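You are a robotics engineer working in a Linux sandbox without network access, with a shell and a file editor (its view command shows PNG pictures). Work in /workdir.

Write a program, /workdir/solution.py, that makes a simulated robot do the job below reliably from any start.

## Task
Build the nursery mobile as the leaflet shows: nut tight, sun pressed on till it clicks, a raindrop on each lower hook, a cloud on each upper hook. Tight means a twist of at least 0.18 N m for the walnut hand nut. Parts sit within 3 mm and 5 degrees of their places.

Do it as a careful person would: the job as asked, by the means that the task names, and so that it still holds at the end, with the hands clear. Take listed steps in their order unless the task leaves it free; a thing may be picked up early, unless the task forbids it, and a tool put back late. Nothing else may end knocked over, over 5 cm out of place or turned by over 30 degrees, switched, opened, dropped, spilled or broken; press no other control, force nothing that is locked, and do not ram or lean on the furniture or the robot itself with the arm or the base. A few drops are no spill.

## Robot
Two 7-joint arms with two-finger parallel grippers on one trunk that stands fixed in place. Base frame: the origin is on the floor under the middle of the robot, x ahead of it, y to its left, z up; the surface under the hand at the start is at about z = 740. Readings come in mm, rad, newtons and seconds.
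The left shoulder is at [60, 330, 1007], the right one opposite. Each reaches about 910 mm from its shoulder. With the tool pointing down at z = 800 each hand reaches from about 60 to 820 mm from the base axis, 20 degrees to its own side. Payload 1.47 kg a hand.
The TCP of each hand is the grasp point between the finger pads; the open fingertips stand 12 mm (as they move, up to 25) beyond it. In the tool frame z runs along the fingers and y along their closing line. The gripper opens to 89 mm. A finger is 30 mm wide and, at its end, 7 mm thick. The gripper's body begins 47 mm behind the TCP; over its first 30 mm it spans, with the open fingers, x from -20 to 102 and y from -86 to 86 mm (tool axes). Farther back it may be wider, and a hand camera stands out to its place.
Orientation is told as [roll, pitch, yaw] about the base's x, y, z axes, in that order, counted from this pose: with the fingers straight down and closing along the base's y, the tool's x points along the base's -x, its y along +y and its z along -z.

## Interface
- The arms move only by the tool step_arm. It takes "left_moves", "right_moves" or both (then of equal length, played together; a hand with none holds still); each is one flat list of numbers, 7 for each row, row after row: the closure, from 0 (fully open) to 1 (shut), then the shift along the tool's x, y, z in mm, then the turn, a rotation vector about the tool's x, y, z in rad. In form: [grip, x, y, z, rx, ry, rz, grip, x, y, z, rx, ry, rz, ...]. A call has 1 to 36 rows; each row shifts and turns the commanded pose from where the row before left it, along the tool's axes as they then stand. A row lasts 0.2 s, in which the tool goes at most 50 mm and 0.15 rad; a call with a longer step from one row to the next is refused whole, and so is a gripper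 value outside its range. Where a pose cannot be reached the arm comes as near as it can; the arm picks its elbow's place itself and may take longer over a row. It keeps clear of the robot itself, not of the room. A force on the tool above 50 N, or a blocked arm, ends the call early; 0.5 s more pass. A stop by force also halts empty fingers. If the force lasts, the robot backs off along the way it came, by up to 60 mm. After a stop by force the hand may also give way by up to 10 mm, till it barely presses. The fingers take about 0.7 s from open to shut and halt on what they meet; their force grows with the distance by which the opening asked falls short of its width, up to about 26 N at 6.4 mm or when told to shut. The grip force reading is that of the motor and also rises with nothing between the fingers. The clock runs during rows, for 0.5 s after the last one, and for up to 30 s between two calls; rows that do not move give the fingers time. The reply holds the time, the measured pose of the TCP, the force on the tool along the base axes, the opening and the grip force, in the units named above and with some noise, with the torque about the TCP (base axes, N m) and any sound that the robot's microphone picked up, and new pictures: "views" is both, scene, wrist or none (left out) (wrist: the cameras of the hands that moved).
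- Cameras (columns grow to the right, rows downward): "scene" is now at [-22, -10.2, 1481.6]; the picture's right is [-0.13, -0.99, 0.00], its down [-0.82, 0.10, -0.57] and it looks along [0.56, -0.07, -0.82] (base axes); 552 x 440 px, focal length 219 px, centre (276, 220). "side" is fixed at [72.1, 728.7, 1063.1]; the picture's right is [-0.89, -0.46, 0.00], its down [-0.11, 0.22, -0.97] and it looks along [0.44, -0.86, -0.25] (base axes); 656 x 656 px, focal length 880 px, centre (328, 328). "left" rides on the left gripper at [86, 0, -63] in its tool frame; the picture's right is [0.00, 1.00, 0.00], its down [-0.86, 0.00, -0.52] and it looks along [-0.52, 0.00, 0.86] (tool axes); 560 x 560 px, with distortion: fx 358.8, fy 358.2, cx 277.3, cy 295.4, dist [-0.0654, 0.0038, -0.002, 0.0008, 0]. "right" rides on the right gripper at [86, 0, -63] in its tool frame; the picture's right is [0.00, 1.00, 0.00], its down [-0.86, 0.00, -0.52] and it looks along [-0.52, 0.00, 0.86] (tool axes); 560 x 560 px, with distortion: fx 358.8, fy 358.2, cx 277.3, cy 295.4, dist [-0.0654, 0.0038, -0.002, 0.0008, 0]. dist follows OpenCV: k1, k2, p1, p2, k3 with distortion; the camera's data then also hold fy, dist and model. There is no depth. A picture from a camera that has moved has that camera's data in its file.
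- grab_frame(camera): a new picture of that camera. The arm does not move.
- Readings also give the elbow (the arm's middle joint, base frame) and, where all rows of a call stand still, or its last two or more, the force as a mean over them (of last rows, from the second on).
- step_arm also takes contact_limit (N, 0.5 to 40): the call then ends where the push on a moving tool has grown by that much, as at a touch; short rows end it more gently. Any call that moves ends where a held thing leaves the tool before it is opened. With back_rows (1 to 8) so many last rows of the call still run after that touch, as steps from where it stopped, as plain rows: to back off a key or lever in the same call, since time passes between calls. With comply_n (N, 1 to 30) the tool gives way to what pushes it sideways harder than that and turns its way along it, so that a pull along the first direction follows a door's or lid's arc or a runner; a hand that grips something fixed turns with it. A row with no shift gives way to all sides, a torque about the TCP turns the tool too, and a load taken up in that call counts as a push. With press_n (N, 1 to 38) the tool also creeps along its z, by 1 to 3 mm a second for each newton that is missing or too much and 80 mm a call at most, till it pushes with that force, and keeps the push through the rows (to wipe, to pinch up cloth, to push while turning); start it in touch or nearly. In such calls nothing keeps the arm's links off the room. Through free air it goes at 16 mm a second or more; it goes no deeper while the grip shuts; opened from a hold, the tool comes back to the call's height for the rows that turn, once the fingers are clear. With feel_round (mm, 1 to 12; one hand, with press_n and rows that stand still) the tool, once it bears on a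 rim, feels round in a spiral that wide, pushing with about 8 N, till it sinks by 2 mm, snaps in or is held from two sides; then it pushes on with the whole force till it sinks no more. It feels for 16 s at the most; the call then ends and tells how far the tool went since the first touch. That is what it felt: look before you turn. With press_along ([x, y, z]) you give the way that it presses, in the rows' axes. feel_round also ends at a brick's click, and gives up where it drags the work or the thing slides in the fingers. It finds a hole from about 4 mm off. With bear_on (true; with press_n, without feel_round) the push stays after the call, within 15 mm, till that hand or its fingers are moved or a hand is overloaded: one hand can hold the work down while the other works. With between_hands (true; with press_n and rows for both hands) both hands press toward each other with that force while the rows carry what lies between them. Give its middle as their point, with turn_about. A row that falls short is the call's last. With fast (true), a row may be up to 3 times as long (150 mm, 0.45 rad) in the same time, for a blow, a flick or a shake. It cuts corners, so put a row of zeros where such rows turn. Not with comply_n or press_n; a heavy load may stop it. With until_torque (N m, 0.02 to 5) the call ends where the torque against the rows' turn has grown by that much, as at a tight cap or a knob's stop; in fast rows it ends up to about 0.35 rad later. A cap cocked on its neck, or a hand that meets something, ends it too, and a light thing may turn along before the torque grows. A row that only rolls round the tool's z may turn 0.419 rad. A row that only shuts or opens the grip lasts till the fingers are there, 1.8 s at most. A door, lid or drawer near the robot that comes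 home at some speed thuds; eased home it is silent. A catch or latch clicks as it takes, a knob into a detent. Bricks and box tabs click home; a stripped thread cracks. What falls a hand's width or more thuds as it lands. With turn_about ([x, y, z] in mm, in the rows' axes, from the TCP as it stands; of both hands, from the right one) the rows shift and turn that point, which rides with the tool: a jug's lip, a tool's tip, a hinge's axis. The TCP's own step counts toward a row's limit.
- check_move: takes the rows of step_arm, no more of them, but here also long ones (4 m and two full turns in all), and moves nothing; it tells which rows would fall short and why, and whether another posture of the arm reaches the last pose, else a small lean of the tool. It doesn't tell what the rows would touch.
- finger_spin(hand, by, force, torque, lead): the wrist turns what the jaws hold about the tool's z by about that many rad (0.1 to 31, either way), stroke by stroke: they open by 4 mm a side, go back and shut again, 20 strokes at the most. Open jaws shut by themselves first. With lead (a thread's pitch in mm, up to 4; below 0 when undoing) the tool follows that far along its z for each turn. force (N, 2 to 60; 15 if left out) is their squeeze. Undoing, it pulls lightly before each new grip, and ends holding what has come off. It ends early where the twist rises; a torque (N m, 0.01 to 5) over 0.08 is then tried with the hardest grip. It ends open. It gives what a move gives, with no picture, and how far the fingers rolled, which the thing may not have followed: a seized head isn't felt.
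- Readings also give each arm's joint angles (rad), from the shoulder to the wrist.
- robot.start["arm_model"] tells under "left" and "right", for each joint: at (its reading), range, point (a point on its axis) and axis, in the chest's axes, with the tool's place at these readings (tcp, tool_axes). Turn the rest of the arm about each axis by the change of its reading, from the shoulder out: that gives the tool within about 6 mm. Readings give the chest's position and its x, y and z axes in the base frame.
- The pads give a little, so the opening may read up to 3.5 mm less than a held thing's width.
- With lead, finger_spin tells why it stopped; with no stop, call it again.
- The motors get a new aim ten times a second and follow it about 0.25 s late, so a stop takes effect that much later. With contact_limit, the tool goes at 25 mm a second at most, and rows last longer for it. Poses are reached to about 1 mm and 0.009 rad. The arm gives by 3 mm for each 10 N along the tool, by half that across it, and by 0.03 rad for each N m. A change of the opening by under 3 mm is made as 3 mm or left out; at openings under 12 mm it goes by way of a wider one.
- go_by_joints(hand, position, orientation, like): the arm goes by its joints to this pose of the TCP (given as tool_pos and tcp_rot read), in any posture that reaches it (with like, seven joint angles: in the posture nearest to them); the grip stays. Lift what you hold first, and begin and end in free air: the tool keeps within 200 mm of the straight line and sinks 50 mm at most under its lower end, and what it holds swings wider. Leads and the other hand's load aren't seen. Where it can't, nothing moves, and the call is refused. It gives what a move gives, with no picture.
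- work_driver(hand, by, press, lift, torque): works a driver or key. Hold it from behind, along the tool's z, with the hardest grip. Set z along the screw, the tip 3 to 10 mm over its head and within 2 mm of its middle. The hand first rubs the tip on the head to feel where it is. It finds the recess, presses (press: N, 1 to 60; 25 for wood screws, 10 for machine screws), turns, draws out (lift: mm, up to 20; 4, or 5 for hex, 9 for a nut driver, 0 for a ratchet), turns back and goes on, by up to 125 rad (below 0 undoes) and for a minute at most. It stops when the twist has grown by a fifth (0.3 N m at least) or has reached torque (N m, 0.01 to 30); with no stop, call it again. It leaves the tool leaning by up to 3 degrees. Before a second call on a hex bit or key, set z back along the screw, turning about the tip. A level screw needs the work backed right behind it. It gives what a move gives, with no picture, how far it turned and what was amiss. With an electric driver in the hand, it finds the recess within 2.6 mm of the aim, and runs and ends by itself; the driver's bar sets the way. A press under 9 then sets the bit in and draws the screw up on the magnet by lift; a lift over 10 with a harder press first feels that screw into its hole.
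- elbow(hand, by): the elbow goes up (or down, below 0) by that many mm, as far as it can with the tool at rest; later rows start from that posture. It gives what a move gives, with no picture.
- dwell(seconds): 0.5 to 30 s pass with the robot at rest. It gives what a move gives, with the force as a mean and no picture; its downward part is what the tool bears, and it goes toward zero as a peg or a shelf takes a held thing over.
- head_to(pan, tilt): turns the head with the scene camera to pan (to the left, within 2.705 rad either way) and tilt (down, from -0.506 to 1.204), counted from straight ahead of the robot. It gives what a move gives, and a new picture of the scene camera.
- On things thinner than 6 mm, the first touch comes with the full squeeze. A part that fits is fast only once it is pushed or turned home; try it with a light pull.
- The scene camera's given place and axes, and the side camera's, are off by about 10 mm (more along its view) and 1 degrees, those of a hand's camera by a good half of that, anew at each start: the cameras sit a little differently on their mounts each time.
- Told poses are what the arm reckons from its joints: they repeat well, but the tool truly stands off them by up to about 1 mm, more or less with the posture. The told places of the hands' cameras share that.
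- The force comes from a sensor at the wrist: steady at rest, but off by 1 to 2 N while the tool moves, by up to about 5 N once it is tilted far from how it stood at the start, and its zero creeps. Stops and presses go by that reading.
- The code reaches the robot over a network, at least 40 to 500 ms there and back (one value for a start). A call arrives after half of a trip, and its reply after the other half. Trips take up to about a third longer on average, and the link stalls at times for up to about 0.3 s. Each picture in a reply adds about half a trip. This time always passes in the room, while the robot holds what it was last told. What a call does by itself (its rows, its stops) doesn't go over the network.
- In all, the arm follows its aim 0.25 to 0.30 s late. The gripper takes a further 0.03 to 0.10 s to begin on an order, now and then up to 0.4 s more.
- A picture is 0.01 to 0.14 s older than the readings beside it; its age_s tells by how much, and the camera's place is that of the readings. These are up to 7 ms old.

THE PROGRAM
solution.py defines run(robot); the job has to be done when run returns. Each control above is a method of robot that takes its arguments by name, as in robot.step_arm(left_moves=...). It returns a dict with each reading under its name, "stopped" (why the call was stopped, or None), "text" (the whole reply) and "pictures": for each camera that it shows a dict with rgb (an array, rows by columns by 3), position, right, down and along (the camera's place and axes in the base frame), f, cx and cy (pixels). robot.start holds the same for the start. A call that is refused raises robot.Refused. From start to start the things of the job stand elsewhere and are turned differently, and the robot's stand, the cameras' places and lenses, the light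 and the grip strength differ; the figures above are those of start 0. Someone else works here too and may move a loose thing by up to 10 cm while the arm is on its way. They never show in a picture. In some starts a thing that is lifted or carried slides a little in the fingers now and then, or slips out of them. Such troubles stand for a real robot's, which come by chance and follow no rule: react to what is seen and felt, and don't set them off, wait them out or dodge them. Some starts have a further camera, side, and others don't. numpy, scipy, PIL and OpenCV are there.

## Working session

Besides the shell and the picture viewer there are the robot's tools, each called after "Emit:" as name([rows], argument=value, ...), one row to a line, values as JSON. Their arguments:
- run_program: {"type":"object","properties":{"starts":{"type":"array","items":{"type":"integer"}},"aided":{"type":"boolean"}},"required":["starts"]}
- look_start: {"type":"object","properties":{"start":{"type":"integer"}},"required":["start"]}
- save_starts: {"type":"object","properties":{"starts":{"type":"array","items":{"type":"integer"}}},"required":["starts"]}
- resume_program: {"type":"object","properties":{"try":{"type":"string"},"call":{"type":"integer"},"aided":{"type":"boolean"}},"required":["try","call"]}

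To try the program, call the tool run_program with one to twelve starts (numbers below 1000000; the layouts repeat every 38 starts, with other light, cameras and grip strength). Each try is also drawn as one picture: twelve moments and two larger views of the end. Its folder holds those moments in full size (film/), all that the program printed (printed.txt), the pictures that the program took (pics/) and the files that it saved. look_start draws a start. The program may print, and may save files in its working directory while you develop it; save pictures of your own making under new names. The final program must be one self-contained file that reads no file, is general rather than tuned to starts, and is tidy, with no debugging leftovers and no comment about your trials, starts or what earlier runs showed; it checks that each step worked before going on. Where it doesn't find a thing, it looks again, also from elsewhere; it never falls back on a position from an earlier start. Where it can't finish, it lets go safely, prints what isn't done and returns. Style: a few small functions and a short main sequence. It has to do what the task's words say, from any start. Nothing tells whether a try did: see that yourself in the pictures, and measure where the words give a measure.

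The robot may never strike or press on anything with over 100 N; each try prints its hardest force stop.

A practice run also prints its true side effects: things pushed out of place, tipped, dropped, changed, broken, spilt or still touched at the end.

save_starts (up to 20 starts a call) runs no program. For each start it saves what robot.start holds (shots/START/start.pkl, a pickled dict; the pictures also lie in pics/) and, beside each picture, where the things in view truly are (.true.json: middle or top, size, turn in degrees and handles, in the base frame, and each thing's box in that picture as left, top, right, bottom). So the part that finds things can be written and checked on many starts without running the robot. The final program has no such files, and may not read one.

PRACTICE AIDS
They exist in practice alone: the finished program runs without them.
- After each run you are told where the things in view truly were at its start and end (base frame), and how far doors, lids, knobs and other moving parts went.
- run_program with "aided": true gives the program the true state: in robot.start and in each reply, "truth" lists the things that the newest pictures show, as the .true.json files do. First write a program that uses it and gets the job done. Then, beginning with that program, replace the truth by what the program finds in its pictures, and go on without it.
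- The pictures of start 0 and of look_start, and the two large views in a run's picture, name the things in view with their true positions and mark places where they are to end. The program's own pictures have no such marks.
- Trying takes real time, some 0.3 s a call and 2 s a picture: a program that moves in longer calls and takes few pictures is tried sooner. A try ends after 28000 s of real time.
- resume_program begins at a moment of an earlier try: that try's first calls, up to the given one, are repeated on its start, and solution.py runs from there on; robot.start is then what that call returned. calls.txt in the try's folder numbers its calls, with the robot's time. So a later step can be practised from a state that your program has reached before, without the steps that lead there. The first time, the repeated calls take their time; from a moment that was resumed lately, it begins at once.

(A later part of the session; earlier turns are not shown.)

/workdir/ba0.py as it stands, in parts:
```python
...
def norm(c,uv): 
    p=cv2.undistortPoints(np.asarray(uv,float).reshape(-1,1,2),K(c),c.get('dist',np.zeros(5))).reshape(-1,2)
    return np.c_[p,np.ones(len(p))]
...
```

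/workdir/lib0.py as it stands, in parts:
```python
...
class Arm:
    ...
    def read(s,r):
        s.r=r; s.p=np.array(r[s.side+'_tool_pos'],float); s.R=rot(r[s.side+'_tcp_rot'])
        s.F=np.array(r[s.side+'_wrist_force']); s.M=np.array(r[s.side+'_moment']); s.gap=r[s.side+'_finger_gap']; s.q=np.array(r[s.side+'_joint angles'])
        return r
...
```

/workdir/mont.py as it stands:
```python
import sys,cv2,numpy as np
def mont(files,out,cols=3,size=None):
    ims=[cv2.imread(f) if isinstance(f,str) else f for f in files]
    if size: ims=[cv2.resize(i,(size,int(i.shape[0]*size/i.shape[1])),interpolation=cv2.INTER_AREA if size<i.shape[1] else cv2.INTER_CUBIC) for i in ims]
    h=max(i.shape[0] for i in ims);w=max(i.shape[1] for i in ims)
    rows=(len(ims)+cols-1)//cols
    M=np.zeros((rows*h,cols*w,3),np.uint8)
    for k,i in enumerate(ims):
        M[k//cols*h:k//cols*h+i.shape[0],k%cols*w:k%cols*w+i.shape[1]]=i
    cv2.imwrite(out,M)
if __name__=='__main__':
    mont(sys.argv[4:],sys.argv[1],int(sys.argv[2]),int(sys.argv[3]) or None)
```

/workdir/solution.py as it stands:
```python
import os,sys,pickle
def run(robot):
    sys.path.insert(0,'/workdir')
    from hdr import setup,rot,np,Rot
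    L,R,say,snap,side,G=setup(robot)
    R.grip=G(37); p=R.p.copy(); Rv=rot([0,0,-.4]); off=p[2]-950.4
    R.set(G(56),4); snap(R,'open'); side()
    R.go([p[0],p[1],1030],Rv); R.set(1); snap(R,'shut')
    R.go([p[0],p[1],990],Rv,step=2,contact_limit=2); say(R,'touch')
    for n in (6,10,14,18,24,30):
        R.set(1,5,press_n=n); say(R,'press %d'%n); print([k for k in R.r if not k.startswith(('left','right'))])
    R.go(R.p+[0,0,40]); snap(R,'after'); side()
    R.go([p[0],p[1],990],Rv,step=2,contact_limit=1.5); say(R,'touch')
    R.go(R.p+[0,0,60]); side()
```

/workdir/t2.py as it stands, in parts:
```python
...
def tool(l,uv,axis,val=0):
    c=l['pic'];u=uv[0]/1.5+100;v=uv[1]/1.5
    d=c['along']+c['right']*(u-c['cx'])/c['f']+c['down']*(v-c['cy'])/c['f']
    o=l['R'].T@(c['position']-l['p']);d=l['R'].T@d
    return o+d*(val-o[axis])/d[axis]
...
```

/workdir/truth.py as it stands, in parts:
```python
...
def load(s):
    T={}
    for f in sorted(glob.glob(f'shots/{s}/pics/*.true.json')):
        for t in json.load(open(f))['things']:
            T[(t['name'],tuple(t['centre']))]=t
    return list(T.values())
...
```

View /workdir/v/a.png

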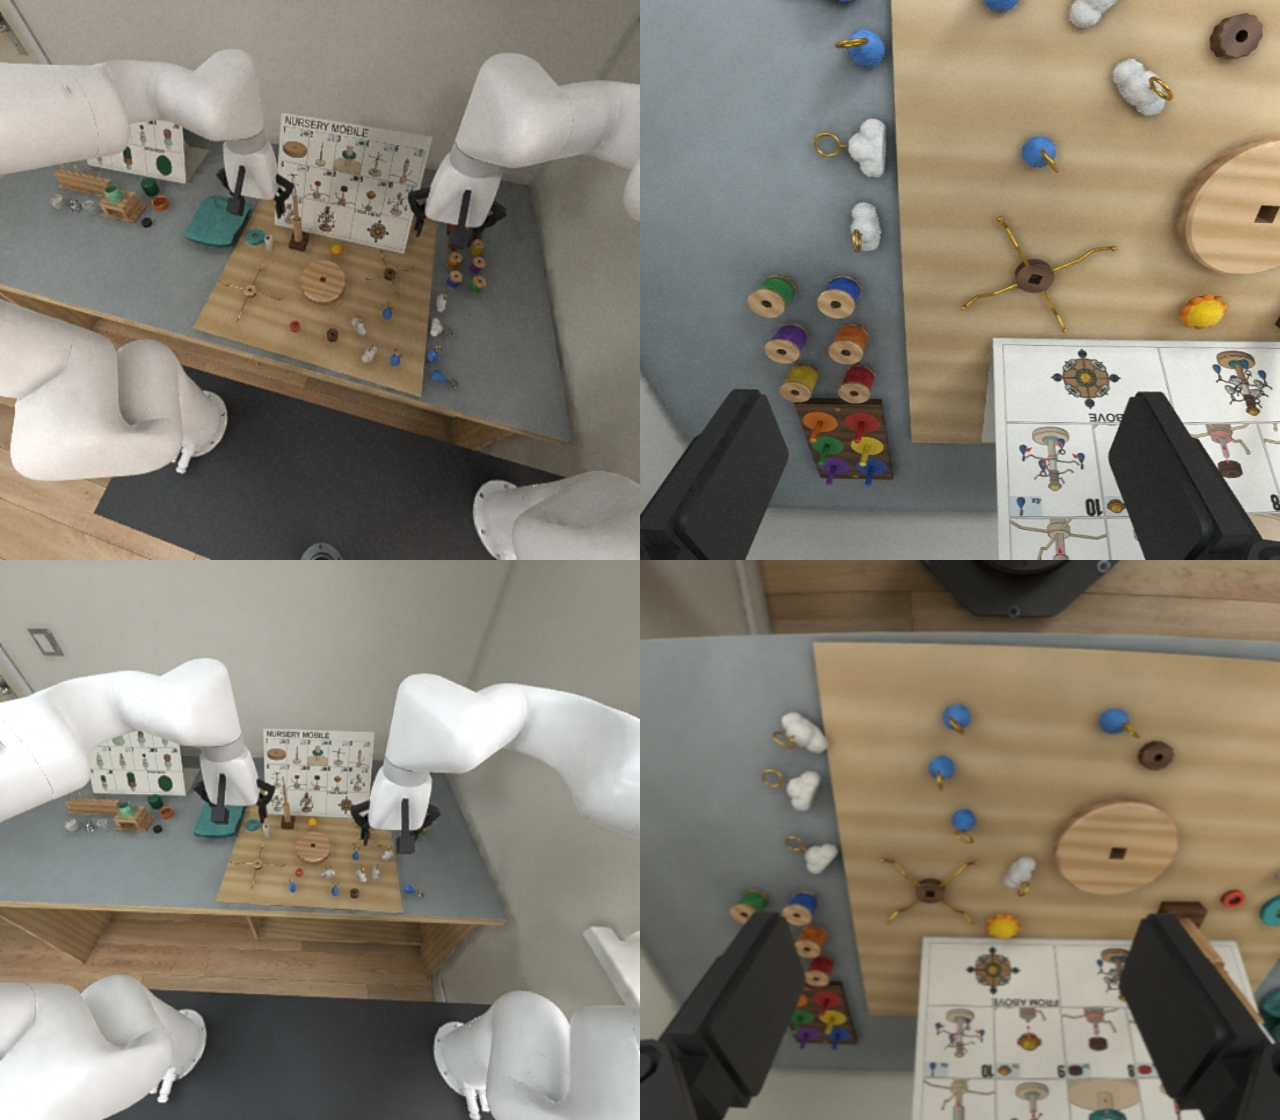

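```bash
mkdir -p /workdir/src && cd /workdir/src && cat > 10_geometry.py <<'EOF'
"""Builds the nursery mobile with both arms, guided by the hand cameras and the wrist force.

Lengths are in mm and angles in rad. A pose is a 4 x 4 matrix in the robot's base frame.
A part's own frame has its origin in the middle of its foot and z upward.
"""
from dataclasses import dataclass

import cv2
import numpy as np
from scipy.spatial.transform import Rotation

BOARD, TABLE = 747., 740.
DOWN = np.diag([-1., 1., -1., 1.])
UP = np.array([0., 0., 1.])


class Trouble(Exception):
    """A step did not work out as planned."""


# ---------------------------------------------------------------- poses

def pose(x=0., y=0., z=0., yaw=0., pitch=0., roll=0.):
    out = np.eye(4)
    out[:3, :3] = Rotation.from_euler('xyz', [roll, pitch, yaw]).as_matrix()
    out[:3, 3] = x, y, z
    return out


def nudged(start, steps):
    """The poses got by shifting start and turning it about its origin, in base axes."""
    steps = np.atleast_2d(steps)
    out = np.tile(start, (len(steps), 1, 1))
    out[:, :3, 3] += steps[:, :3]
    out[:, :3, :3] = Rotation.from_rotvec(steps[:, 3:]).as_matrix() @ start[:3, :3]
    return out


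def difference(a, b):
    """The step by which nudged() leads from pose b to pose a."""
    turn = a[..., :3, :3] @ np.swapaxes(b[..., :3, :3], -1, -2)
    return np.concatenate([a[..., :3, 3] - b[..., :3, 3], Rotation.from_matrix(turn).as_rotvec()], -1)


def carried(poses, points):
    return points @ np.swapaxes(poses[..., :3, :3], -1, -2) + poses[..., None, :3, 3]


def inverse(matrix):
    return np.linalg.inv(matrix)


def size(vectors):
    return np.linalg.norm(vectors, axis=-1)


def unit(vectors):
    return vectors / np.maximum(size(vectors), 1e-9)[..., None]


def angles(count):
    return np.arange(count) * 2 * np.pi / count


def heading(matrix):
    return np.arctan2(matrix[1, 0], matrix[0, 0])


def tilt(matrix):
    return np.arccos(np.clip(matrix[2, 2], -1, 1))


def gap_between(a, b):
    return size(a[:3, 3] - b[:3, 3])


class Chain:
    """Kinematics of one arm, for many postures at once. The third joint stays at zero: elbow up."""

    def __init__(self, model, chest):
        self.zero, self.range = np.array(model['at']), np.array(model['range'])
        self.point, self.axis = np.array(model['point']) + chest, unit(np.array(model['axis']))
        self.tool = pose(*(np.array(model['tcp']) + chest))
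        self.tool[:3, :3] = Rotation.from_matrix(np.transpose(model['tool_axes'])).as_matrix()

    def forward(self, joints):
        """Tool poses, and a point on each joint's axis with that axis."""
        joints = np.atleast_2d(joints)
        link, points, axes = np.tile(np.eye(4), (len(joints), 1, 1)), [], []
        for point, axis, angle in zip(self.point, self.axis, (joints - self.zero).T):
            points.append(carried(link, point[None])[:, 0])
            axes.append(link[:, :3, :3] @ axis)
            link = link @ nudged(pose(*point), np.outer(angle, np.r_[0, 0, 0, axis])) @ pose(*-point)
        return link @ self.tool, np.stack(points, 1), np.stack(axes, 1)

    def solve(self, tools):
        """Postures for these tool poses; NaN where there is none well within the joints' ranges."""
        tools = np.reshape(tools, (-1, 4, 4))
        joints = np.tile([0., 0., 0., 1.6, 0., 1.2, 0.], (len(tools), 1))
        reach = tools[:, :3, 3] - 150 * tools[:, :3, 2] - self.point[0]
        joints[:, 0] = np.arctan2(reach[:, 1], reach[:, 0]) * self.axis[0, 2]
        now, _, axes = self.forward(joints)
        flat = np.cross(np.cross(axes[:, 6], tools[:, :3, 0]), axes[:, 6])
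        joints[:, 6] = np.arctan2((np.cross(now[:, :3, 0], flat) * axes[:, 6]).sum(1), (now[:, :3, 0] * flat).sum(1))
        weight = np.array([1, 1, 1, 300, 300, 300])
        for _ in range(25):
            now, points, axes = self.forward(joints)
            error = difference(tools, now) * weight
            jacobian = np.concatenate([np.cross(axes, now[:, None, :3, 3] - points), axes], 2) * weight
            jacobian[:, 2] = 0
            step = np.linalg.solve(jacobian @ np.swapaxes(jacobian, 1, 2) + 50 * np.eye(7),
                                   jacobian @ error[..., None])[..., 0]
            joints += step / np.maximum(1, abs(step).max(1) / .4)[:, None]
        joints[:, 6] = (joints[:, 6] + np.pi) % (2 * np.pi) - np.pi
        within = (joints > self.range[:, 0] + .2) & (joints < self.range[:, 1] - .2)
        good = (size(error) < 1) & within.all(1) & (joints[:, 3] > .65) & (joints[:, 5] > .15)
        return np.where(good[:, None], joints, np.nan)
EOF
cd /workdir; python - <<'EOF'
exec(open('src/10_geometry.py').read())
import pickle,time
np.set_printoptions(precision=2,suppress=True,linewidth=170)
d=pickle.load(open('shots/0/start.pkl','rb'))
for side in('left','right'):
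    c=Chain(d['arm_model'][side],np.array(d['chest position']))
    y=330 if side=='left' else -330
    T=np.array([pose(460,-8,z,a,p)@DOWN for z in(780,1000) for a in angles(6) for p in(0,-.7,.7)])
    t=time.time();q=c.solve(T);print(time.time()-t);print(np.isnan(q[:,0]).sum()); print(q[:9])
    # reach
    for z in (780,900,1000,1050,1100,1150,1200):
        X=np.arange(100,800,10); q=c.solve([pose(60+x,y,z,np.pi)@DOWN for x in X]); ok=X[~np.isnan(q[:,0])]; print(z,ok.min(),ok.max(),end='; ')
    print()
    q=c.solve(pose(330,y,1150,np.pi)@DOWN);print(q,c.forward(q)[1])
EOF
```

```text
0.01865553855895996
3
[[ 0.7   0.45  0.    2.02  0.    0.67 -2.44]
 [ 0.79  0.38  0.    2.24 -1.61  0.47 -0.88]
 [ 0.54  0.92  0.    1.25  0.34  1.59 -2.7 ]
 [ 0.7   0.45  0.    2.02  0.    0.67 -1.39]
 [ 0.95  0.66  0.    1.74 -0.69  1.17 -0.73]
 [ 0.47  0.54  0.    1.97  0.93  0.94 -2.32]
 [ 0.7   0.45  0.    2.02  0.    0.67 -0.35]
 [ 0.78  1.03  0.    1.04 -0.17  1.75 -0.23]
 [ 0.72  0.38  0.    2.23  2.15  0.25 -2.42]]
780 270 710; 900 210 700; 1000 100 670; 1050 100 650; 1100 100 620; 1150 100 580; 1200 100 540; 
[[ 0.   -0.65  0.    2.08  0.    1.71  0.  ]] [[[  59.9   330.1  1007.  ]
  [  59.9   330.1  1007.  ]
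  [-116.37  330.13 1241.04]
  [ -74.43  330.15 1272.65]
  [ 254.11  330.08 1396.82]
  [ 254.11  330.08 1396.82]
  [ 330.06  330.02 1299.8 ]]]
0.018693923950195312
3
[[ 0.68  0.42  0.    2.07 -0.    0.65 -2.46]
 [ 0.76  0.36  0.    2.28 -1.66  0.46 -0.85]
 [ 0.52  0.89  0.    1.31  0.33  1.58 -2.72]
 [ 0.68  0.42  0.    2.07 -0.    0.65  2.77]
 [ 0.69  0.35  0.    2.27  2.13  0.27  0.71]
 [  nan   nan   nan   nan   nan   nan   nan]
 [ 0.68  0.42  0.    2.07 -0.    0.65  1.72]
 [ 0.44  0.52  0.    2.    0.92  0.94  0.8 ]
 [ 0.93  0.62  0.    1.8  -0.71  1.14  2.42]]
780 270 710; 900 210 700; 1000 100 670; 1050 100 650; 1100 100 620; 1150 100 580; 1200 100 540; 
[[-0.   -0.65  0.    2.08  0.    1.71 -0.  ]] [[[  59.9  -329.9  1007.  ]
  [  59.9  -329.9  1007.  ]
  [-116.43 -329.88 1240.97]
  [ -74.51 -329.87 1272.56]
  [ 254.03 -330.   1396.75]
  [ 254.03 -330.   1396.75]
  [ 330.03 -330.03 1299.8 ]]]
```

```bash
cd /workdir/src && python - <<'EOF'
s=open('10_geometry.py').read()
s=s.replace("(joints[:, 3] > .65) & (joints[:, 5] > .15)","(joints[:, 3] > .65) & (abs(joints[:, 4]) < 1.7)")
open('10_geometry.py','w').write(s)
EOF
cat > 40_arm.py <<'EOF'


# ---------------------------------------------------------------- arms

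def fingertip(gap):
    return np.sqrt(55 ** 2 - (gap / 2 - 9) ** 2) - 30


def hand_boxes(gap):
    """Low and high corners of boxes round the gripper, in the tool frame. The first four are the fingers."""
    tip, half, wide = fingertip(gap), gap / 2, min(90, 54 + gap / 2)
    return np.array([[-15.5, half, tip - 11, 15.5, half + 7, tip], [-15.5, -half - 7, tip - 11, 15.5, -half, tip],
                     [-15.5, half, tip - 62, 15.5, half + 14, tip - 11],
                     [-15.5, -half - 14, tip - 62, 15.5, -half, tip - 11],
                     [-22, -wide, -104, 22, wide, -42], [-28, -55, -150, 28, 55, -47], [-61, -21, -125, -25, 21, -81],
                     [73, -16, -107, 113, 16, -58], [25, -12, -140, 80, 12, -85]]).reshape(-1, 2, 3)


def corners(boxes):
    return np.stack([boxes[:, [i, j, k], [0, 1, 2]] for i in (0, 1) for j in (0, 1) for k in (0, 1)], 1)


class Arm:
    def __init__(self, robot, side):
        self.robot, self.side = robot, side
        self.chain = Chain(robot.start['arm_model'][side], np.array(robot.start['chest position']))
        self.rest = pose(300, self.chain.point[0, 1] * .92, 1130, np.pi) @ DOWN
        self.mount, self.balance = NOMINAL_MOUNT, np.ones(3)
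        self.opening, self.load, self.hold = 89., None, None
        self.read(robot.start)

    def read(self, reply):
        roll, pitch, yaw = reply[self.side + '_tcp_rot']
        self.tool = pose(*reply[self.side + '_tool_pos'], yaw, pitch, roll) @ DOWN
        self.joints = np.array(reply[self.side + '_joint angles'])
        self.force = np.array(reply[self.side + '_wrist_force'])
        self.gap = reply[self.side + '_finger_gap']
        return reply

    def call(self, control, **arguments):
        try:
            return self.read(getattr(self.robot, control)(**arguments))
        except self.robot.Refused as refusal:
            raise Trouble(f'{control} was refused: {refusal}') from refusal

    def play(self, steps, **options):
        """Plays shifts and turns along the tool's axes, at the present opening."""
        rows = np.column_stack([np.full(len(steps), 1 - self.opening / 89), steps])
        for first in range(0, len(rows), 36):
            reply = self.call('step_arm', **{self.side + '_moves': rows[first:first + 36].ravel().tolist()}, **options)
            if reply['stopped']:
                break
        return reply

    def wait(self, rows=1, **options):
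        return self.play(np.zeros((rows, 6)), **options)

    def line(self, *targets, stride=25., **options):
        """Moves the tool straight from target to target; tells whether it got through unstopped."""
        steps, now = [], self.tool
        for target in targets:
            whole = difference(target, now)
            count = int(max(size(whole[:3]) / stride, size(whole[3:]) / .1)) + 1
            way = nudged(now, np.outer(np.arange(count + 1) / count, whole))
            steps += list(difference(inverse(way[:-1]) @ way[1:], np.eye(4)))
            now = target
        return not self.play(steps, **options)['stopped']

    def glide(self, *targets, limit=5., stride=25.):
        """A straight move that has to meet nothing and has to arrive."""
        if not self.line(*targets, stride=stride, contact_limit=limit) or gap_between(self.tool, targets[-1]) > 4:
            raise Trouble(f'the {self.side} hand was held up')

    def settle(self, target):
        """Goes to a pose close by, as exactly as the arm can."""
        for _ in range(3):
            error = difference(target, self.tool)
            if size(error[:3]) < .3 and size(error[3:]) < .004:
                break
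            self.glide(target, stride=10.)

    def spread(self, opening):
        self.opening = opening
        self.wait(2)

    def swing(self, joints):
        """Goes to a posture by the joints, in pieces short enough to keep to the straight way there."""
        count = int(abs(joints - self.joints).max() / 1.5) + 1
        for posture in np.linspace(self.joints, joints, count + 1)[1:]:
            tool = self.chain.forward(posture)[0][0]
            angle = Rotation.from_matrix((tool @ DOWN)[:3, :3]).as_euler('xyz')
            reply = self.call('go_by_joints', hand=self.side, position=tool[:3, 3].tolist(),
                              orientation=angle.tolist(), like=posture.tolist())
            if gap_between(self.tool, tool) > 8:
                raise Trouble(f'the {self.side} arm fell short: {reply["stopped"]}')

    def look(self):
        picture = self.wait(views='wrist')['pictures'][self.side]
        return View(picture, self.tool, self.mount, self.gap, self.balance)

    def limbs(self, joints):
        """The tool poses, and balls round the forearm and wrist, for these postures."""
        tools, points, _ = self.chain.forward(joints)
        share = np.linspace(0, 1, 6)[:, None]
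        centres = np.concatenate([points[:, 3, None] * (1 - share) + points[:, 4, None] * share,
                                  carried(tools, np.outer([-175, -215, -260], UP))], 1)
        return tools, centres, np.array([60.] * 6 + [48., 48., 52.])

    def balls(self, joints):
        tools, centres, radii = self.limbs(joints)
        hand = carried(tools[0], corners(hand_boxes(self.opening)).reshape(-1, 3))
        return np.vstack([np.column_stack([centres[0], radii]), np.column_stack([hand, np.full(len(hand), 12.)])])
EOF
cat > 50_plan.py <<'EOF'


# ---------------------------------------------------------------- finding room

def fixtures():
    """Balls round the leaflet, the spools and the cloth, in the frame of the mobile's base."""
    leaflet = [(173 + 145 * up, y, 265 * up - 7, 16) for up in np.linspace(0, 1, 14) for y in range(-210, 211, 21)]
    spools = [(x, y, 18, 26) for x in range(105, 300, 40) for y in (-345, -400)]
    cloth = [(x, y, -5, 35) for x in range(0, 300, 50) for y in (345, 395)]
    return np.array(leaflet + spools + cloth)


def placed(where, balls):
    return np.column_stack([carried(where, balls[:, :3]), balls[:, 3]])


def ground(base, points):
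    """Height of the board or the table under these points."""
    local = carried(inverse(base), np.atleast_2d(points))
    return np.where((local[..., 0] > -207) & (abs(local[..., 1]) < 302), BOARD, TABLE)


class Cell:
    """The two arms, and what is known of the things round them."""

    def __init__(self, robot):
        self.robot = robot
        self.arms = [Arm(robot, 'left'), Arm(robot, 'right')]
        self.base, self.holder, self.parts = None, None, []
        self.random = np.random.default_rng(0)

    def other(self, arm):
        return self.arms[arm is self.arms[0]]

    def obstacles(self, arm, without=(), loose_only=False):
        """Balls round all that this arm has to keep clear of. An idle other arm counts as resting."""
        things = [part for part in self.parts + [self.holder]
                  if part.pose is not None and part not in without and part is not arm.load]
        other = self.other(arm)
        balls = [placed(part.pose, part.kind.balls) for part in things if not part.mounted]
        balls += [placed(self.base.pose, fixtures()), other.balls(other.chain.solve(other.rest))]
        if not loose_only:
            balls += [placed(part.pose, part.kind.balls) for part in things + [self.base] if part.mounted]
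        return np.vstack(balls)

    def clearance(self, arm, joints, balls, opening, load=None, boxes=slice(None)):
        """For each posture, the least distance of the hand, arm and load from the balls, table and wall."""
        joints = np.atleast_2d(joints)
        good, room = ~np.isnan(joints[:, 0]), np.full(len(joints), -np.inf)
        if not good.any():
            return room
        tools, centres, radii = arm.limbs(joints[good])
        hand = hand_boxes(opening)
        if load is not None:
            hand = np.concatenate([hand, load[None]])
        nearest = cdist(centres.reshape(-1, 3), balls[:, :3]) - balls[:, 3]
        gaps = [(nearest.min(1).reshape(len(tools), -1) - radii).min(1)]
        balls = balls[(cdist(tools[:, :3, 3], balls[:, :3]) - balls[:, 3]).min(0) < 240]
        local = carried(inverse(tools), balls[:, :3]).astype(np.float32)
        for low, high in hand[boxes].astype(np.float32):
            outside = np.maximum(np.maximum(low - local, local - high), 0)
            gaps.append((np.sqrt(np.einsum('...i,...i', outside, outside)) - balls[:, 3]).min(1, initial=99))
        body = carried(tools, corners(hand[4:9]).reshape(-1, 3))
        gaps.append((body[..., 2] - ground(self.base.pose, body)).min(1))
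        gaps.append((centres[..., 2] - radii).min(1) - BOARD)
        x, y, _ = np.moveaxis(carried(inverse(self.base.pose), centres), -1, 0)
        gaps.append((y - radii + np.where(x < -200, 555, 620)).min(1))
        room[good] = np.min(gaps, 0)
        return room

    def travel(self, arm, tool, balls=None):
        """Takes the hand to a pose, by way of raised postures where the direct way is not free."""
        balls = self.obstacles(arm) if balls is None else balls
        load = arm.load and bounds(placed(arm.hold, arm.load.kind.balls))
        ends = np.array([arm.joints, arm.chain.solve(tool)[0]])
        if np.isnan(ends).any():
            raise Trouble(f'the {arm.side} hand cannot reach there')

        def room(a, b):
            way = np.linspace(a, b, int(abs(a - b).max() / .05) + 3)
            lowest = arm.chain.forward(way)[0][:, 2, 3]
            if lowest.min() < min(lowest[0], lowest[-1], 900) - 3:
                return -np.inf
            return self.clearance(arm, way, balls, arm.opening, load).min()

        needs = np.minimum(self.clearance(arm, ends, balls, arm.opening, load) * .8 - 1, 18)
        if room(*ends) > 18 or (gap_between(arm.tool, tool) < 60 and room(*ends) > needs.min()):
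            return arm.swing(ends[1])
        stops = [[end] + [stop for stop in self.raised(arm, end) if room(end, stop) > need]
                 for end, need in zip(ends, needs)]
        routes = sorted(((a, b) for a in stops[0] for b in stops[1]),
                        key=lambda way: size(np.diff([ends[0], *way, ends[1]], axis=0)).sum())
        for need in (18, 10, needs.min()):
            for route in routes:
                if room(*route) > need:
                    for posture in (*route, ends[1]):
                        if abs(posture - arm.joints).max() > .03 or posture is ends[1]:
                            arm.swing(posture)
                    return None
        raise Trouble(f'no free way for the {arm.side} arm')

    def raised(self, arm, joints):
        tool = arm.chain.forward(joints)[0][0]
        inward, outward = unit(np.array([arm.chain.point[0] - tool[:3, 3], tool[:3, 3] - self.base.pose[:3, 3]])
                               * [1, 1, 0])
        shifts = [up * UP + aside for up in (40, 100, 170, 260) for aside in (0, 90 * inward, 70 * outward)]
        postures = arm.chain.solve([pose(*shift) @ tool for shift in shifts])
        return postures[abs(postures - joints).max(1) < 1.5]

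    def park(self, arm):
        if gap_between(arm.tool, arm.rest) > 10:
            self.travel(arm, arm.rest)

    def take_over(self, arm):
        """Makes this arm the working one."""
        self.park(self.other(arm))

    def viewpoint(self, arm, target, distance, avoid=()):
        """The handiest tool pose with a steep, free view of a point, away from earlier cameras; and its worth."""
        sight = unit(np.array([0, -.16, 1])) * distance
        tools = np.array([pose(yaw=yaw, pitch=pitch) @ DOWN for yaw in angles(12) for pitch in (0, -.3)])
        cameras = tools @ arm.mount
        tools[:, :3, 3] = target - carried(cameras, sight[None])[:, 0]
        eyes, joints = (tools @ arm.mount)[:, :3, 3], arm.chain.solve(tools)
        worth = np.minimum(self.clearance(arm, joints, self.obstacles(arm), arm.opening), 30)
        worth -= 4 * np.nan_to_num(size(joints - arm.joints))
        for eye in avoid:
            worth -= np.maximum(0, .5 * distance - size(eyes - eye))
        return tools[np.argmax(worth)], worth.max()

    def look_at(self, arm, target, distance, avoid=()):
        self.take_over(arm)
        self.travel(arm, self.viewpoint(arm, target, distance, avoid)[0])
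        return arm.look()


def bounds(balls):
    return np.array([(balls[:, :3] - balls[:, 3:]).min(0), (balls[:, :3] + balls[:, 3:]).max(0)])
EOF
sed -i 's/^from scipy.spatial.transform import Rotation/from scipy.spatial.distance import cdist\nfrom scipy.spatial.transform import Rotation/' 10_geometry.py
cat > 20_camera.py <<'EOF'


# ---------------------------------------------------------------- pictures

NOMINAL_MOUNT = pose(86, 0, -63, np.pi / 2, 0, np.radians(-31.13))


class View:
    """A picture of a hand camera, with the place that it was taken from."""

    def __init__(self, picture, tool, mount, gap, balance):
        self.picture, self.tool, self.gap, self.camera = picture, tool, gap, tool @ mount
EOF
cd /workdir; cat > build.py <<'EOF'
import glob,sys,re
def source(debug=True,files=None):
    out=''
    for f in sorted(glob.glob('/workdir/src/*.py')):
        if files and not any(f.split('/')[-1].startswith(x) for x in files): continue
        for l in open(f):
            if l.rstrip().endswith('#DBG') and not debug: continue
            out+=l
    return out
if __name__=='__main__':
    mode=sys.argv[1]
    if mode=='final': s=source(False)
    else:
        s=source(True)+'\n\n'+open('/workdir/dev.py').read()
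        if mode!='dev': s+='\n\n'+open(mode).read()
    open('/workdir/solution.py','w').write(s)
EOF
cat > dev.py <<'EOF'
EOF
cat > collect.py <<'EOF'
import pickle,time
@dataclass(eq=False)
class K: balls:object
@dataclass(eq=False)
class P:
    kind:object
    pose:object
    mounted:bool=False
def run(robot):
    cell=Cell(robot); L,R=cell.arms; log=[]
    truth={(t['name'],tuple(t['centre'])):t for t in robot.start['truth']}
    def keep(v,arm,tag):
        pic=dict(v.picture); log.append(dict(side=arm.side,pic=pic,tool=v.tool,gap=v.gap,tag=tag)); 
    post=[t for t in truth.values() if t['name']=='mobile post'][0]; b=np.array(post['centre'][:2])-[118,107]
    cell.base=P(K(np.array([[0,0,0,60.]])),pose(*b,747,-.024),True)
    cell.holder=P(K(np.array([[0,0,z,14.] for z in range(0,205,20)])),pose(*post['centre'][:2],747))
    cell.parts=[P(K(np.array([[0,0,0,max(t['size'])/2 if 'cross' not in t['name'] and 'post' not in t['name'] else 20]])),pose(*t['centre'])) for t in truth.values()]
    for arm in cell.arms:
        arm.line(pose(z=max(0,1100-arm.tool[2,3]))@arm.tool,stride=40)
    for arm in cell.arms: arm.swing(arm.chain.solve(arm.rest)[0])
    for arm in cell.arms:
        cell.take_over(arm)
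        s=1 if arm is L else -1
        tool=pose(400,40+s*40,1090,s*np.pi/2,-.45)@DOWN
        arm.swing(arm.chain.solve(tool)[0])
        for g in (89,67,45,22):
            arm.spread(g); keep(arm.look(),arm,'cal')
        arm.spread(89)
    t0=time.time()
    for arm,ts in ((R,[(50,-120),(50,-320),(-120,-320),(-120,-120)]),(L,[(-120,60),(-100,230),(80,230),(50,40)])):
        for t in ts:
            try: keep(cell.look_at(arm,carried(cell.base.pose,np.array([[*t,0]]))[0],330),arm,'survey')
            except Trouble as e: print('trouble',t,e)
    print('survey',time.time()-t0)
    seen={}
    for t in sorted(truth.values(),key=lambda t:-t['centre'][1]):
        n=t['name']; seen[n]=seen.get(n,0)+1
        if t['tilt']<3 and (seen[n]>1 or cell.random.random()<.0): continue
        c=np.array(t['centre']); arm=L if c[1]>b[1]+20 else R
        if 'post' in n: c[2]=920
        eyes=[]
        for d in (190,170):
            try:
                arm.spread(50); v=cell.look_at(arm,c,d,eyes); eyes.append(v.camera[:3,3]); keep(v,arm,n)
            except Trouble as e: print('trouble',n,c,e)
    pickle.dump(dict(log=log,truth=list(truth.values()),base=b),open('log.pkl','wb'))
    print('all',time.time()-t0)
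EOF
python build.py collect.py
```

```text
(no output)
```

Emit:
run_program(starts=[19,37], aided=true)

```text
start 19: the program ran to its end; ended at 188 s after 130 calls; force stops 0; side effects: none; picture: runs/020_start19/film.png
truly, at the start (base frame, mm): mobile post middle [628.0, 149.0, 852.0], turned -91.0 degrees; teal felt ring middle [616.0, 290.0, 752.0], turned -91.0 degrees; large hook cross middle [415.0, 328.0, 756.0], turned 178.0 degrees; white spacer sleeve middle [553.0, 265.0, 769.0], turned -77.0 degrees; small hook cross middle [580.0, -160.0, 756.0], turned -91.0 degrees; red spacer ring middle [595.0, 212.0, 752.0], turned -55.0 degrees; blue felt raindrop middle [359.0, 12.0, 779.0], turned -130.0 degrees; white felt cloud middle [549.0, -58.0, 774.0], turned -27.0 degrees; blue felt raindrop middle [410.0, -144.0, 779.0], turned -174.0 degrees; white felt cloud middle [373.0, -275.0, 770.0], turned -136.0 degrees; blue felt raindrop middle [357.0, -130.0, 779.0], turned -144.0 degrees; white felt cloud middle [520.0, -296.0, 751.0], turned 140.0 degrees; blue felt raindrop middle [473.0, -122.0, 779.0], turned -123.0 degrees; white felt cloud middle [432.0, -300.0, 751.0], turned 154.0 degrees; walnut hand nut middle [395.0, 61.0, 754.0], turned 102.0 degrees; yellow felt sun middle [637.0, -71.0, 762.0], turned -91.0 degrees
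truly, at the end (base frame, mm): mobile post middle [628.0, 149.0, 852.0], turned -91.0 degrees; teal felt ring middle [616.0, 290.0, 752.0], turned -91.0 degrees; large hook cross middle [415.0, 328.0, 756.0], turned 178.0 degrees; white spacer sleeve middle [553.0, 265.0, 769.0], turned -77.0 degrees; small hook cross middle [580.0, -160.0, 756.0], turned -91.0 degrees; red spacer ring middle [595.0, 212.0, 752.0], turned -55.0 degrees; blue felt raindrop middle [359.0, 12.0, 779.0], turned -130.0 degrees; white felt cloud middle [549.0, -58.0, 774.0], turned -27.0 degrees; blue felt raindrop middle [410.0, -144.0, 779.0], turned -174.0 degrees; white felt cloud middle [373.0, -275.0, 770.0], turned -136.0 degrees; blue felt raindrop middle [357.0, -130.0, 779.0], turned -144.0 degrees; white felt cloud middle [520.0, -296.0, 751.0], turned 140.0 degrees; blue felt raindrop middle [473.0, -122.0, 779.0], turned -123.0 degrees; white felt cloud middle [432.0, -300.0, 751.0], turned 154.0 degrees; walnut hand nut middle [395.0, 61.0, 754.0], turned 102.0 degrees; yellow felt sun middle [637.0, -71.0, 762.0], turned -91.0 degrees
survey 38.02749943733215
all 187.1199345588684

start 37: the program ran to its end; ended at 173 s after 124 calls; force stops 0; side effects: none; picture: runs/020_start37/film.png
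truly, at the start (base frame, mm): mobile post middle [628.0, 99.0, 852.0], turned -91.0 degrees; teal felt ring middle [616.0, 240.0, 752.0], turned -91.0 degrees; large hook cross middle [417.0, 263.0, 756.0], turned -90.0 degrees; white spacer sleeve middle [614.0, 165.0, 769.0], turned -91.0 degrees; small hook cross middle [580.0, -210.0, 756.0], turned -91.0 degrees; red spacer ring middle [483.0, -118.0, 752.0], turned -127.0 degrees; blue felt raindrop middle [417.0, -163.0, 779.0], turned -68.0 degrees; white felt cloud middle [413.0, -103.0, 774.0], turned -108.0 degrees; blue felt raindrop middle [527.0, -362.0, 750.0], turned 169.0 degrees; white felt cloud middle [456.0, -351.0, 748.0], turned 15.0 degrees; blue felt raindrop middle [366.0, -108.0, 779.0], turned 161.0 degrees; white felt cloud middle [402.0, -39.0, 774.0], turned 171.0 degrees; blue felt raindrop middle [362.0, -345.0, 772.0], turned -121.0 degrees; white felt cloud middle [380.0, -263.0, 774.0], turned -90.0 degrees; walnut hand nut middle [503.0, 108.0, 754.0], turned -172.0 degrees; yellow felt sun middle [637.0, -121.0, 762.0], turned -91.0 degrees
truly, at the end (base frame, mm): mobile post middle [628.0, 99.0, 852.0], turned -91.0 degrees; teal felt ring middle [616.0, 240.0, 752.0], turned -91.0 degrees; large hook cross middle [417.0, 263.0, 756.0], turned -90.0 degrees; white spacer sleeve middle [614.0, 165.0, 769.0], turned -91.0 degrees; small hook cross middle [580.0, -210.0, 756.0], turned -91.0 degrees; red spacer ring middle [483.0, -118.0, 752.0], turned -127.0 degrees; blue felt raindrop middle [417.0, -163.0, 779.0], turned -68.0 degrees; white felt cloud middle [413.0, -103.0, 774.0], turned -108.0 degrees; blue felt raindrop middle [527.0, -362.0, 750.0], turned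 169.0 degrees; white felt cloud middle [456.0, -351.0, 748.0], turned 15.0 degrees; blue felt raindrop middle [366.0, -108.0, 779.0], turned 161.0 degrees; white felt cloud middle [402.0, -39.0, 774.0], turned 171.0 degrees; blue felt raindrop middle [362.0, -345.0, 772.0], turned -121.0 degrees; white felt cloud middle [380.0, -263.0, 774.0], turned -90.0 degrees; walnut hand nut middle [503.0, 108.0, 754.0], turned -172.0 degrees; yellow felt sun middle [637.0, -121.0, 762.0], turned -91.0 degrees
survey 36.55585718154907
all 172.68307757377625
```

```bash
cd /workdir; tail -n 30 runs/020*/printed.txt
```

```text
==> runs/020_start19/printed.txt <==
survey 38.02749943733215
all 187.1199345588684

==> runs/020_start37/printed.txt <==
survey 36.55585718154907
all 172.68307757377625
```

```bash
cd /workdir; for d in runs/020*; do ls -l --time-style=full-iso $d | head -12; ls -l --time-style=full-iso $d/pics | sed -n '2p;$p'; done; head -20 runs/020_start19/calls.txt | cut -c1-150
python - <<'EOF'
import pickle,cv2
from mont import mont
D=pickle.load(open('runs/020_start19/log.pkl','rb'))
print([l['tag'][:12] for l in D['log']])
mont([cv2.resize(l['pic']['rgb'][...,::-1],(400,400),interpolation=cv2.INTER_AREA) for l in [D['log'][i] for i in (0,3,4,7,*range(8,16))]],'v/a.png',4)
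EOF
```

```text
total 39836
-rw-r--r-- 1 agent agent     2752 1970-01-01 00:00:00.000000000 +0000 calls.txt
drwxr-xr-x 2 agent agent     4096 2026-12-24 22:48:51.307689768 +0000 film
-rw-r--r-- 1 agent agent  1205375 1970-01-01 00:00:00.000000000 +0000 film.png
-rw-r--r-- 1 agent agent 39543880 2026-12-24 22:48:38.787689310 +0000 log.pkl
drwxr-xr-x 2 agent agent     4096 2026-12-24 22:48:38.755199432 +0000 pics
-rw-r--r-- 1 agent agent       47 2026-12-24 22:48:38.787689310 +0000 printed.txt
-rw-r--r-- 1 agent agent    19740 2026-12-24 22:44:41.000094824 +0000 solution.py
-rw-r--r-- 1 agent agent    271 1970-01-01 00:00:00.000000000 +0000 000_left.json
-rw-r--r-- 1 agent agent 350186 1970-01-01 00:00:00.000000000 +0000 158_right.png
total 37964
-rw-r--r-- 1 agent agent     2614 1970-01-01 00:00:00.000000000 +0000 calls.txt
drwxr-xr-x 2 agent agent     4096 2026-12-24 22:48:36.103689212 +0000 film
-rw-r--r-- 1 agent agent  1173297 1970-01-01 00:00:00.000000000 +0000 film.png
-rw-r--r-- 1 agent agent 37660964 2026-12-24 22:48:24.431688785 +0000 log.pkl
drwxr-xr-x 2 agent agent     4096 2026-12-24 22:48:24.354205491 +0000 pics
-rw-r--r-- 1 agent agent       48 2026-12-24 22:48:24.431688785 +0000 printed.txt
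-rw-r--r-- 1 agent agent    19740 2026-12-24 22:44:40.293962546 +0000 solution.py
-rw-r--r-- 1 agent agent    268 1970-01-01 00:00:00.000000000 +0000 000_left.json
-rw-r--r-- 1 agent agent 370354 1970-01-01 00:00:00.000000000 +0000 151_right.png
1 1.1 s step_arm
2 2.0 s step_arm
3 4.5 s go_by_joints
4 7.0 s go_by_joints
5 9.3 s go_by_joints
6 11.7 s go_by_joints
7 14.4 s go_by_joints
8 16.3 s step_arm
9 17.2 s step_arm
10 18.6 s step_arm
11 19.5 s step_arm
12 20.9 s step_arm
13 21.8 s step_arm
14 23.2 s step_arm
15 24.1 s step_arm
16 25.8 s step_arm
17 27.7 s go_by_joints
18 30.6 s go_by_joints
19 32.6 s step_arm
20 33.5 s step_arm
['cal', 'cal', 'cal', 'cal', 'cal', 'cal', 'cal', 'cal', 'survey', 'survey', 'survey', 'survey', 'survey', 'survey', 'survey', 'survey', 'large hook c', 'large hook c', 'teal felt ri', 'teal felt ri', 'white spacer', 'white spacer', 'red spacer r', 'red spacer r', 'mobile post', 'mobile post', 'walnut hand ', 'walnut hand ', 'blue felt ra', 'blue felt ra', 'white felt c', 'white felt c', 'yellow felt ', 'yellow felt ', 'small hook c', 'small hook c', 'white felt c', 'white felt c', 'white felt c', 'white felt c', 'white felt c', 'white felt c']
```

View /workdir/v/a.png

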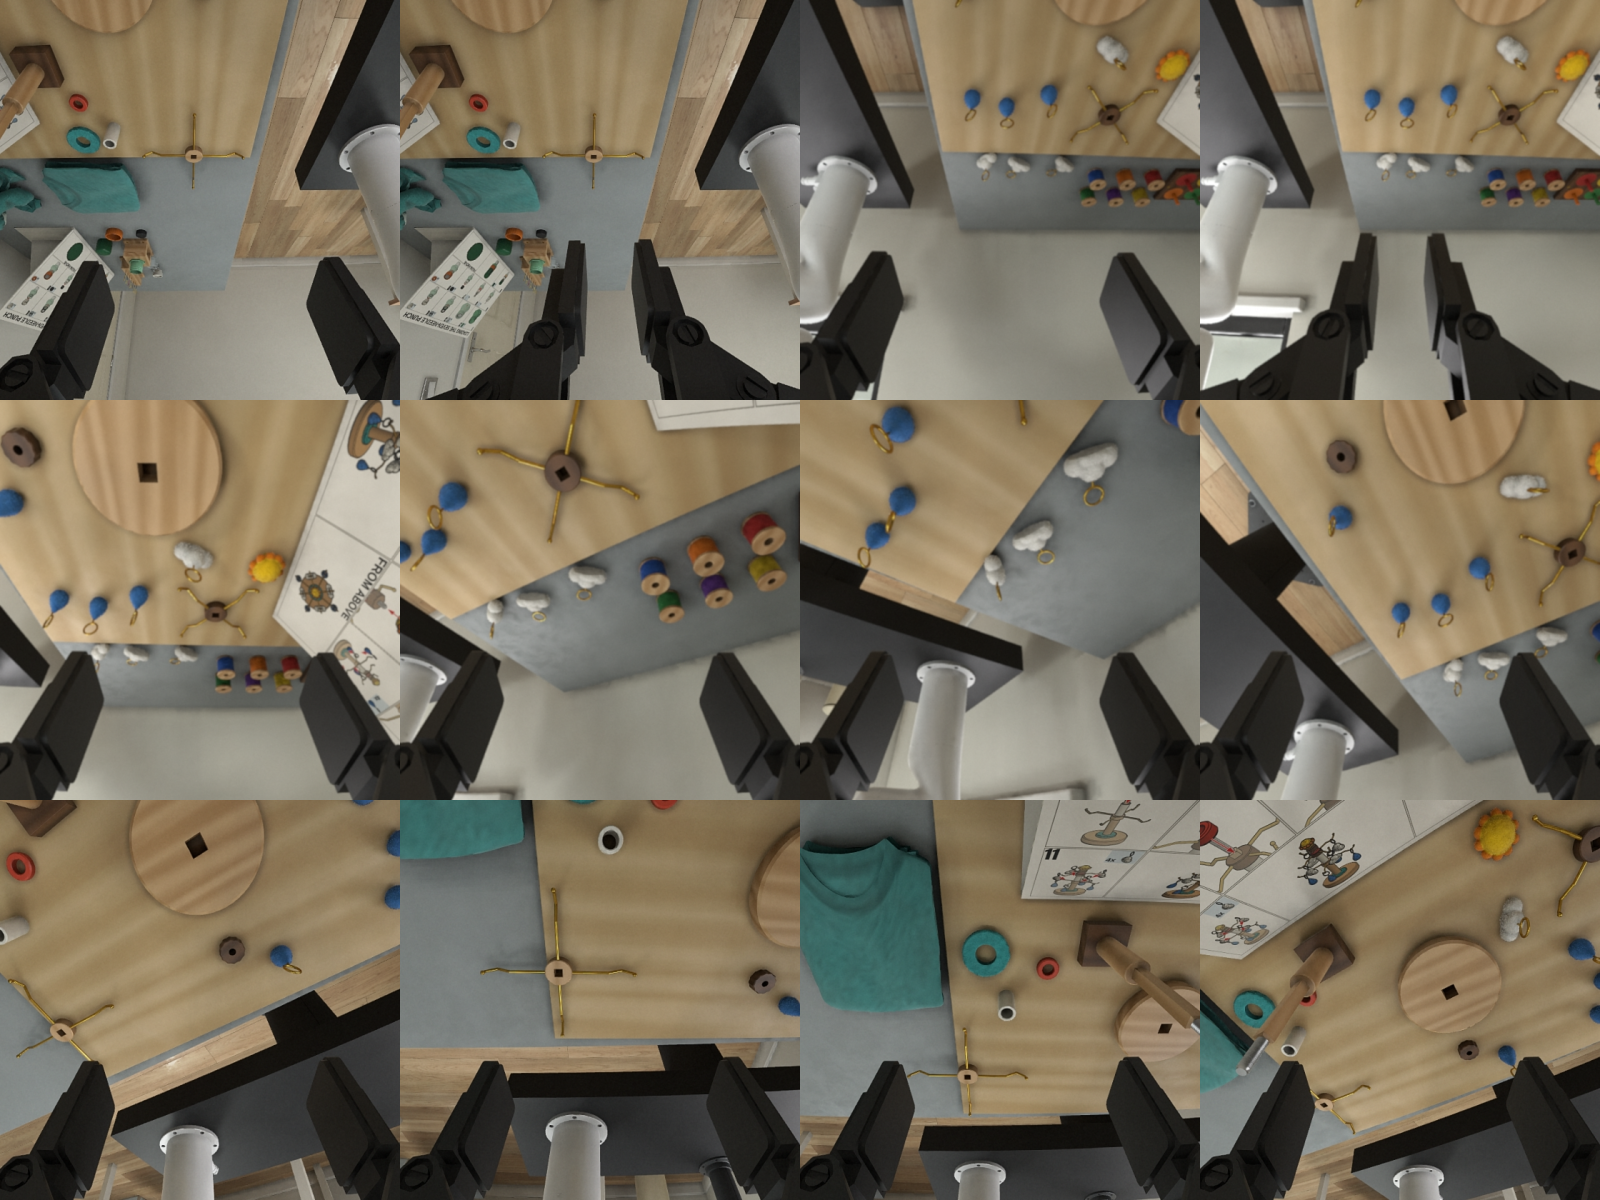

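```bash
cd /workdir; sed -i 's/for pitch in (0, -.3)\]/for pitch in (0, .3)]/' src/50_plan.py; sed -i 's/tool=pose(400,40+s\*40,1090,s\*np.pi\/2,-.45)@DOWN/tool=pose(440,20+s*60,1070,-s*np.pi\/2,.45)@DOWN/' collect.py; sed -i 's/if t\[.tilt.\]<3 and (seen\[n\]>1 or cell.random.random()<.0)/if t["tilt"]<3 and (seen[n]>1 or (int(b.sum())\/\/50+len(n))%2)/' collect.py; grep -n "tilt" collect.py; rm -rf runs/020*/pics runs/020*/film; python build.py collect.py
```

```text
38:        if t["tilt"]<3 and (seen[n]>1 or (int(b.sum())//50+len(n))%2): continue
```

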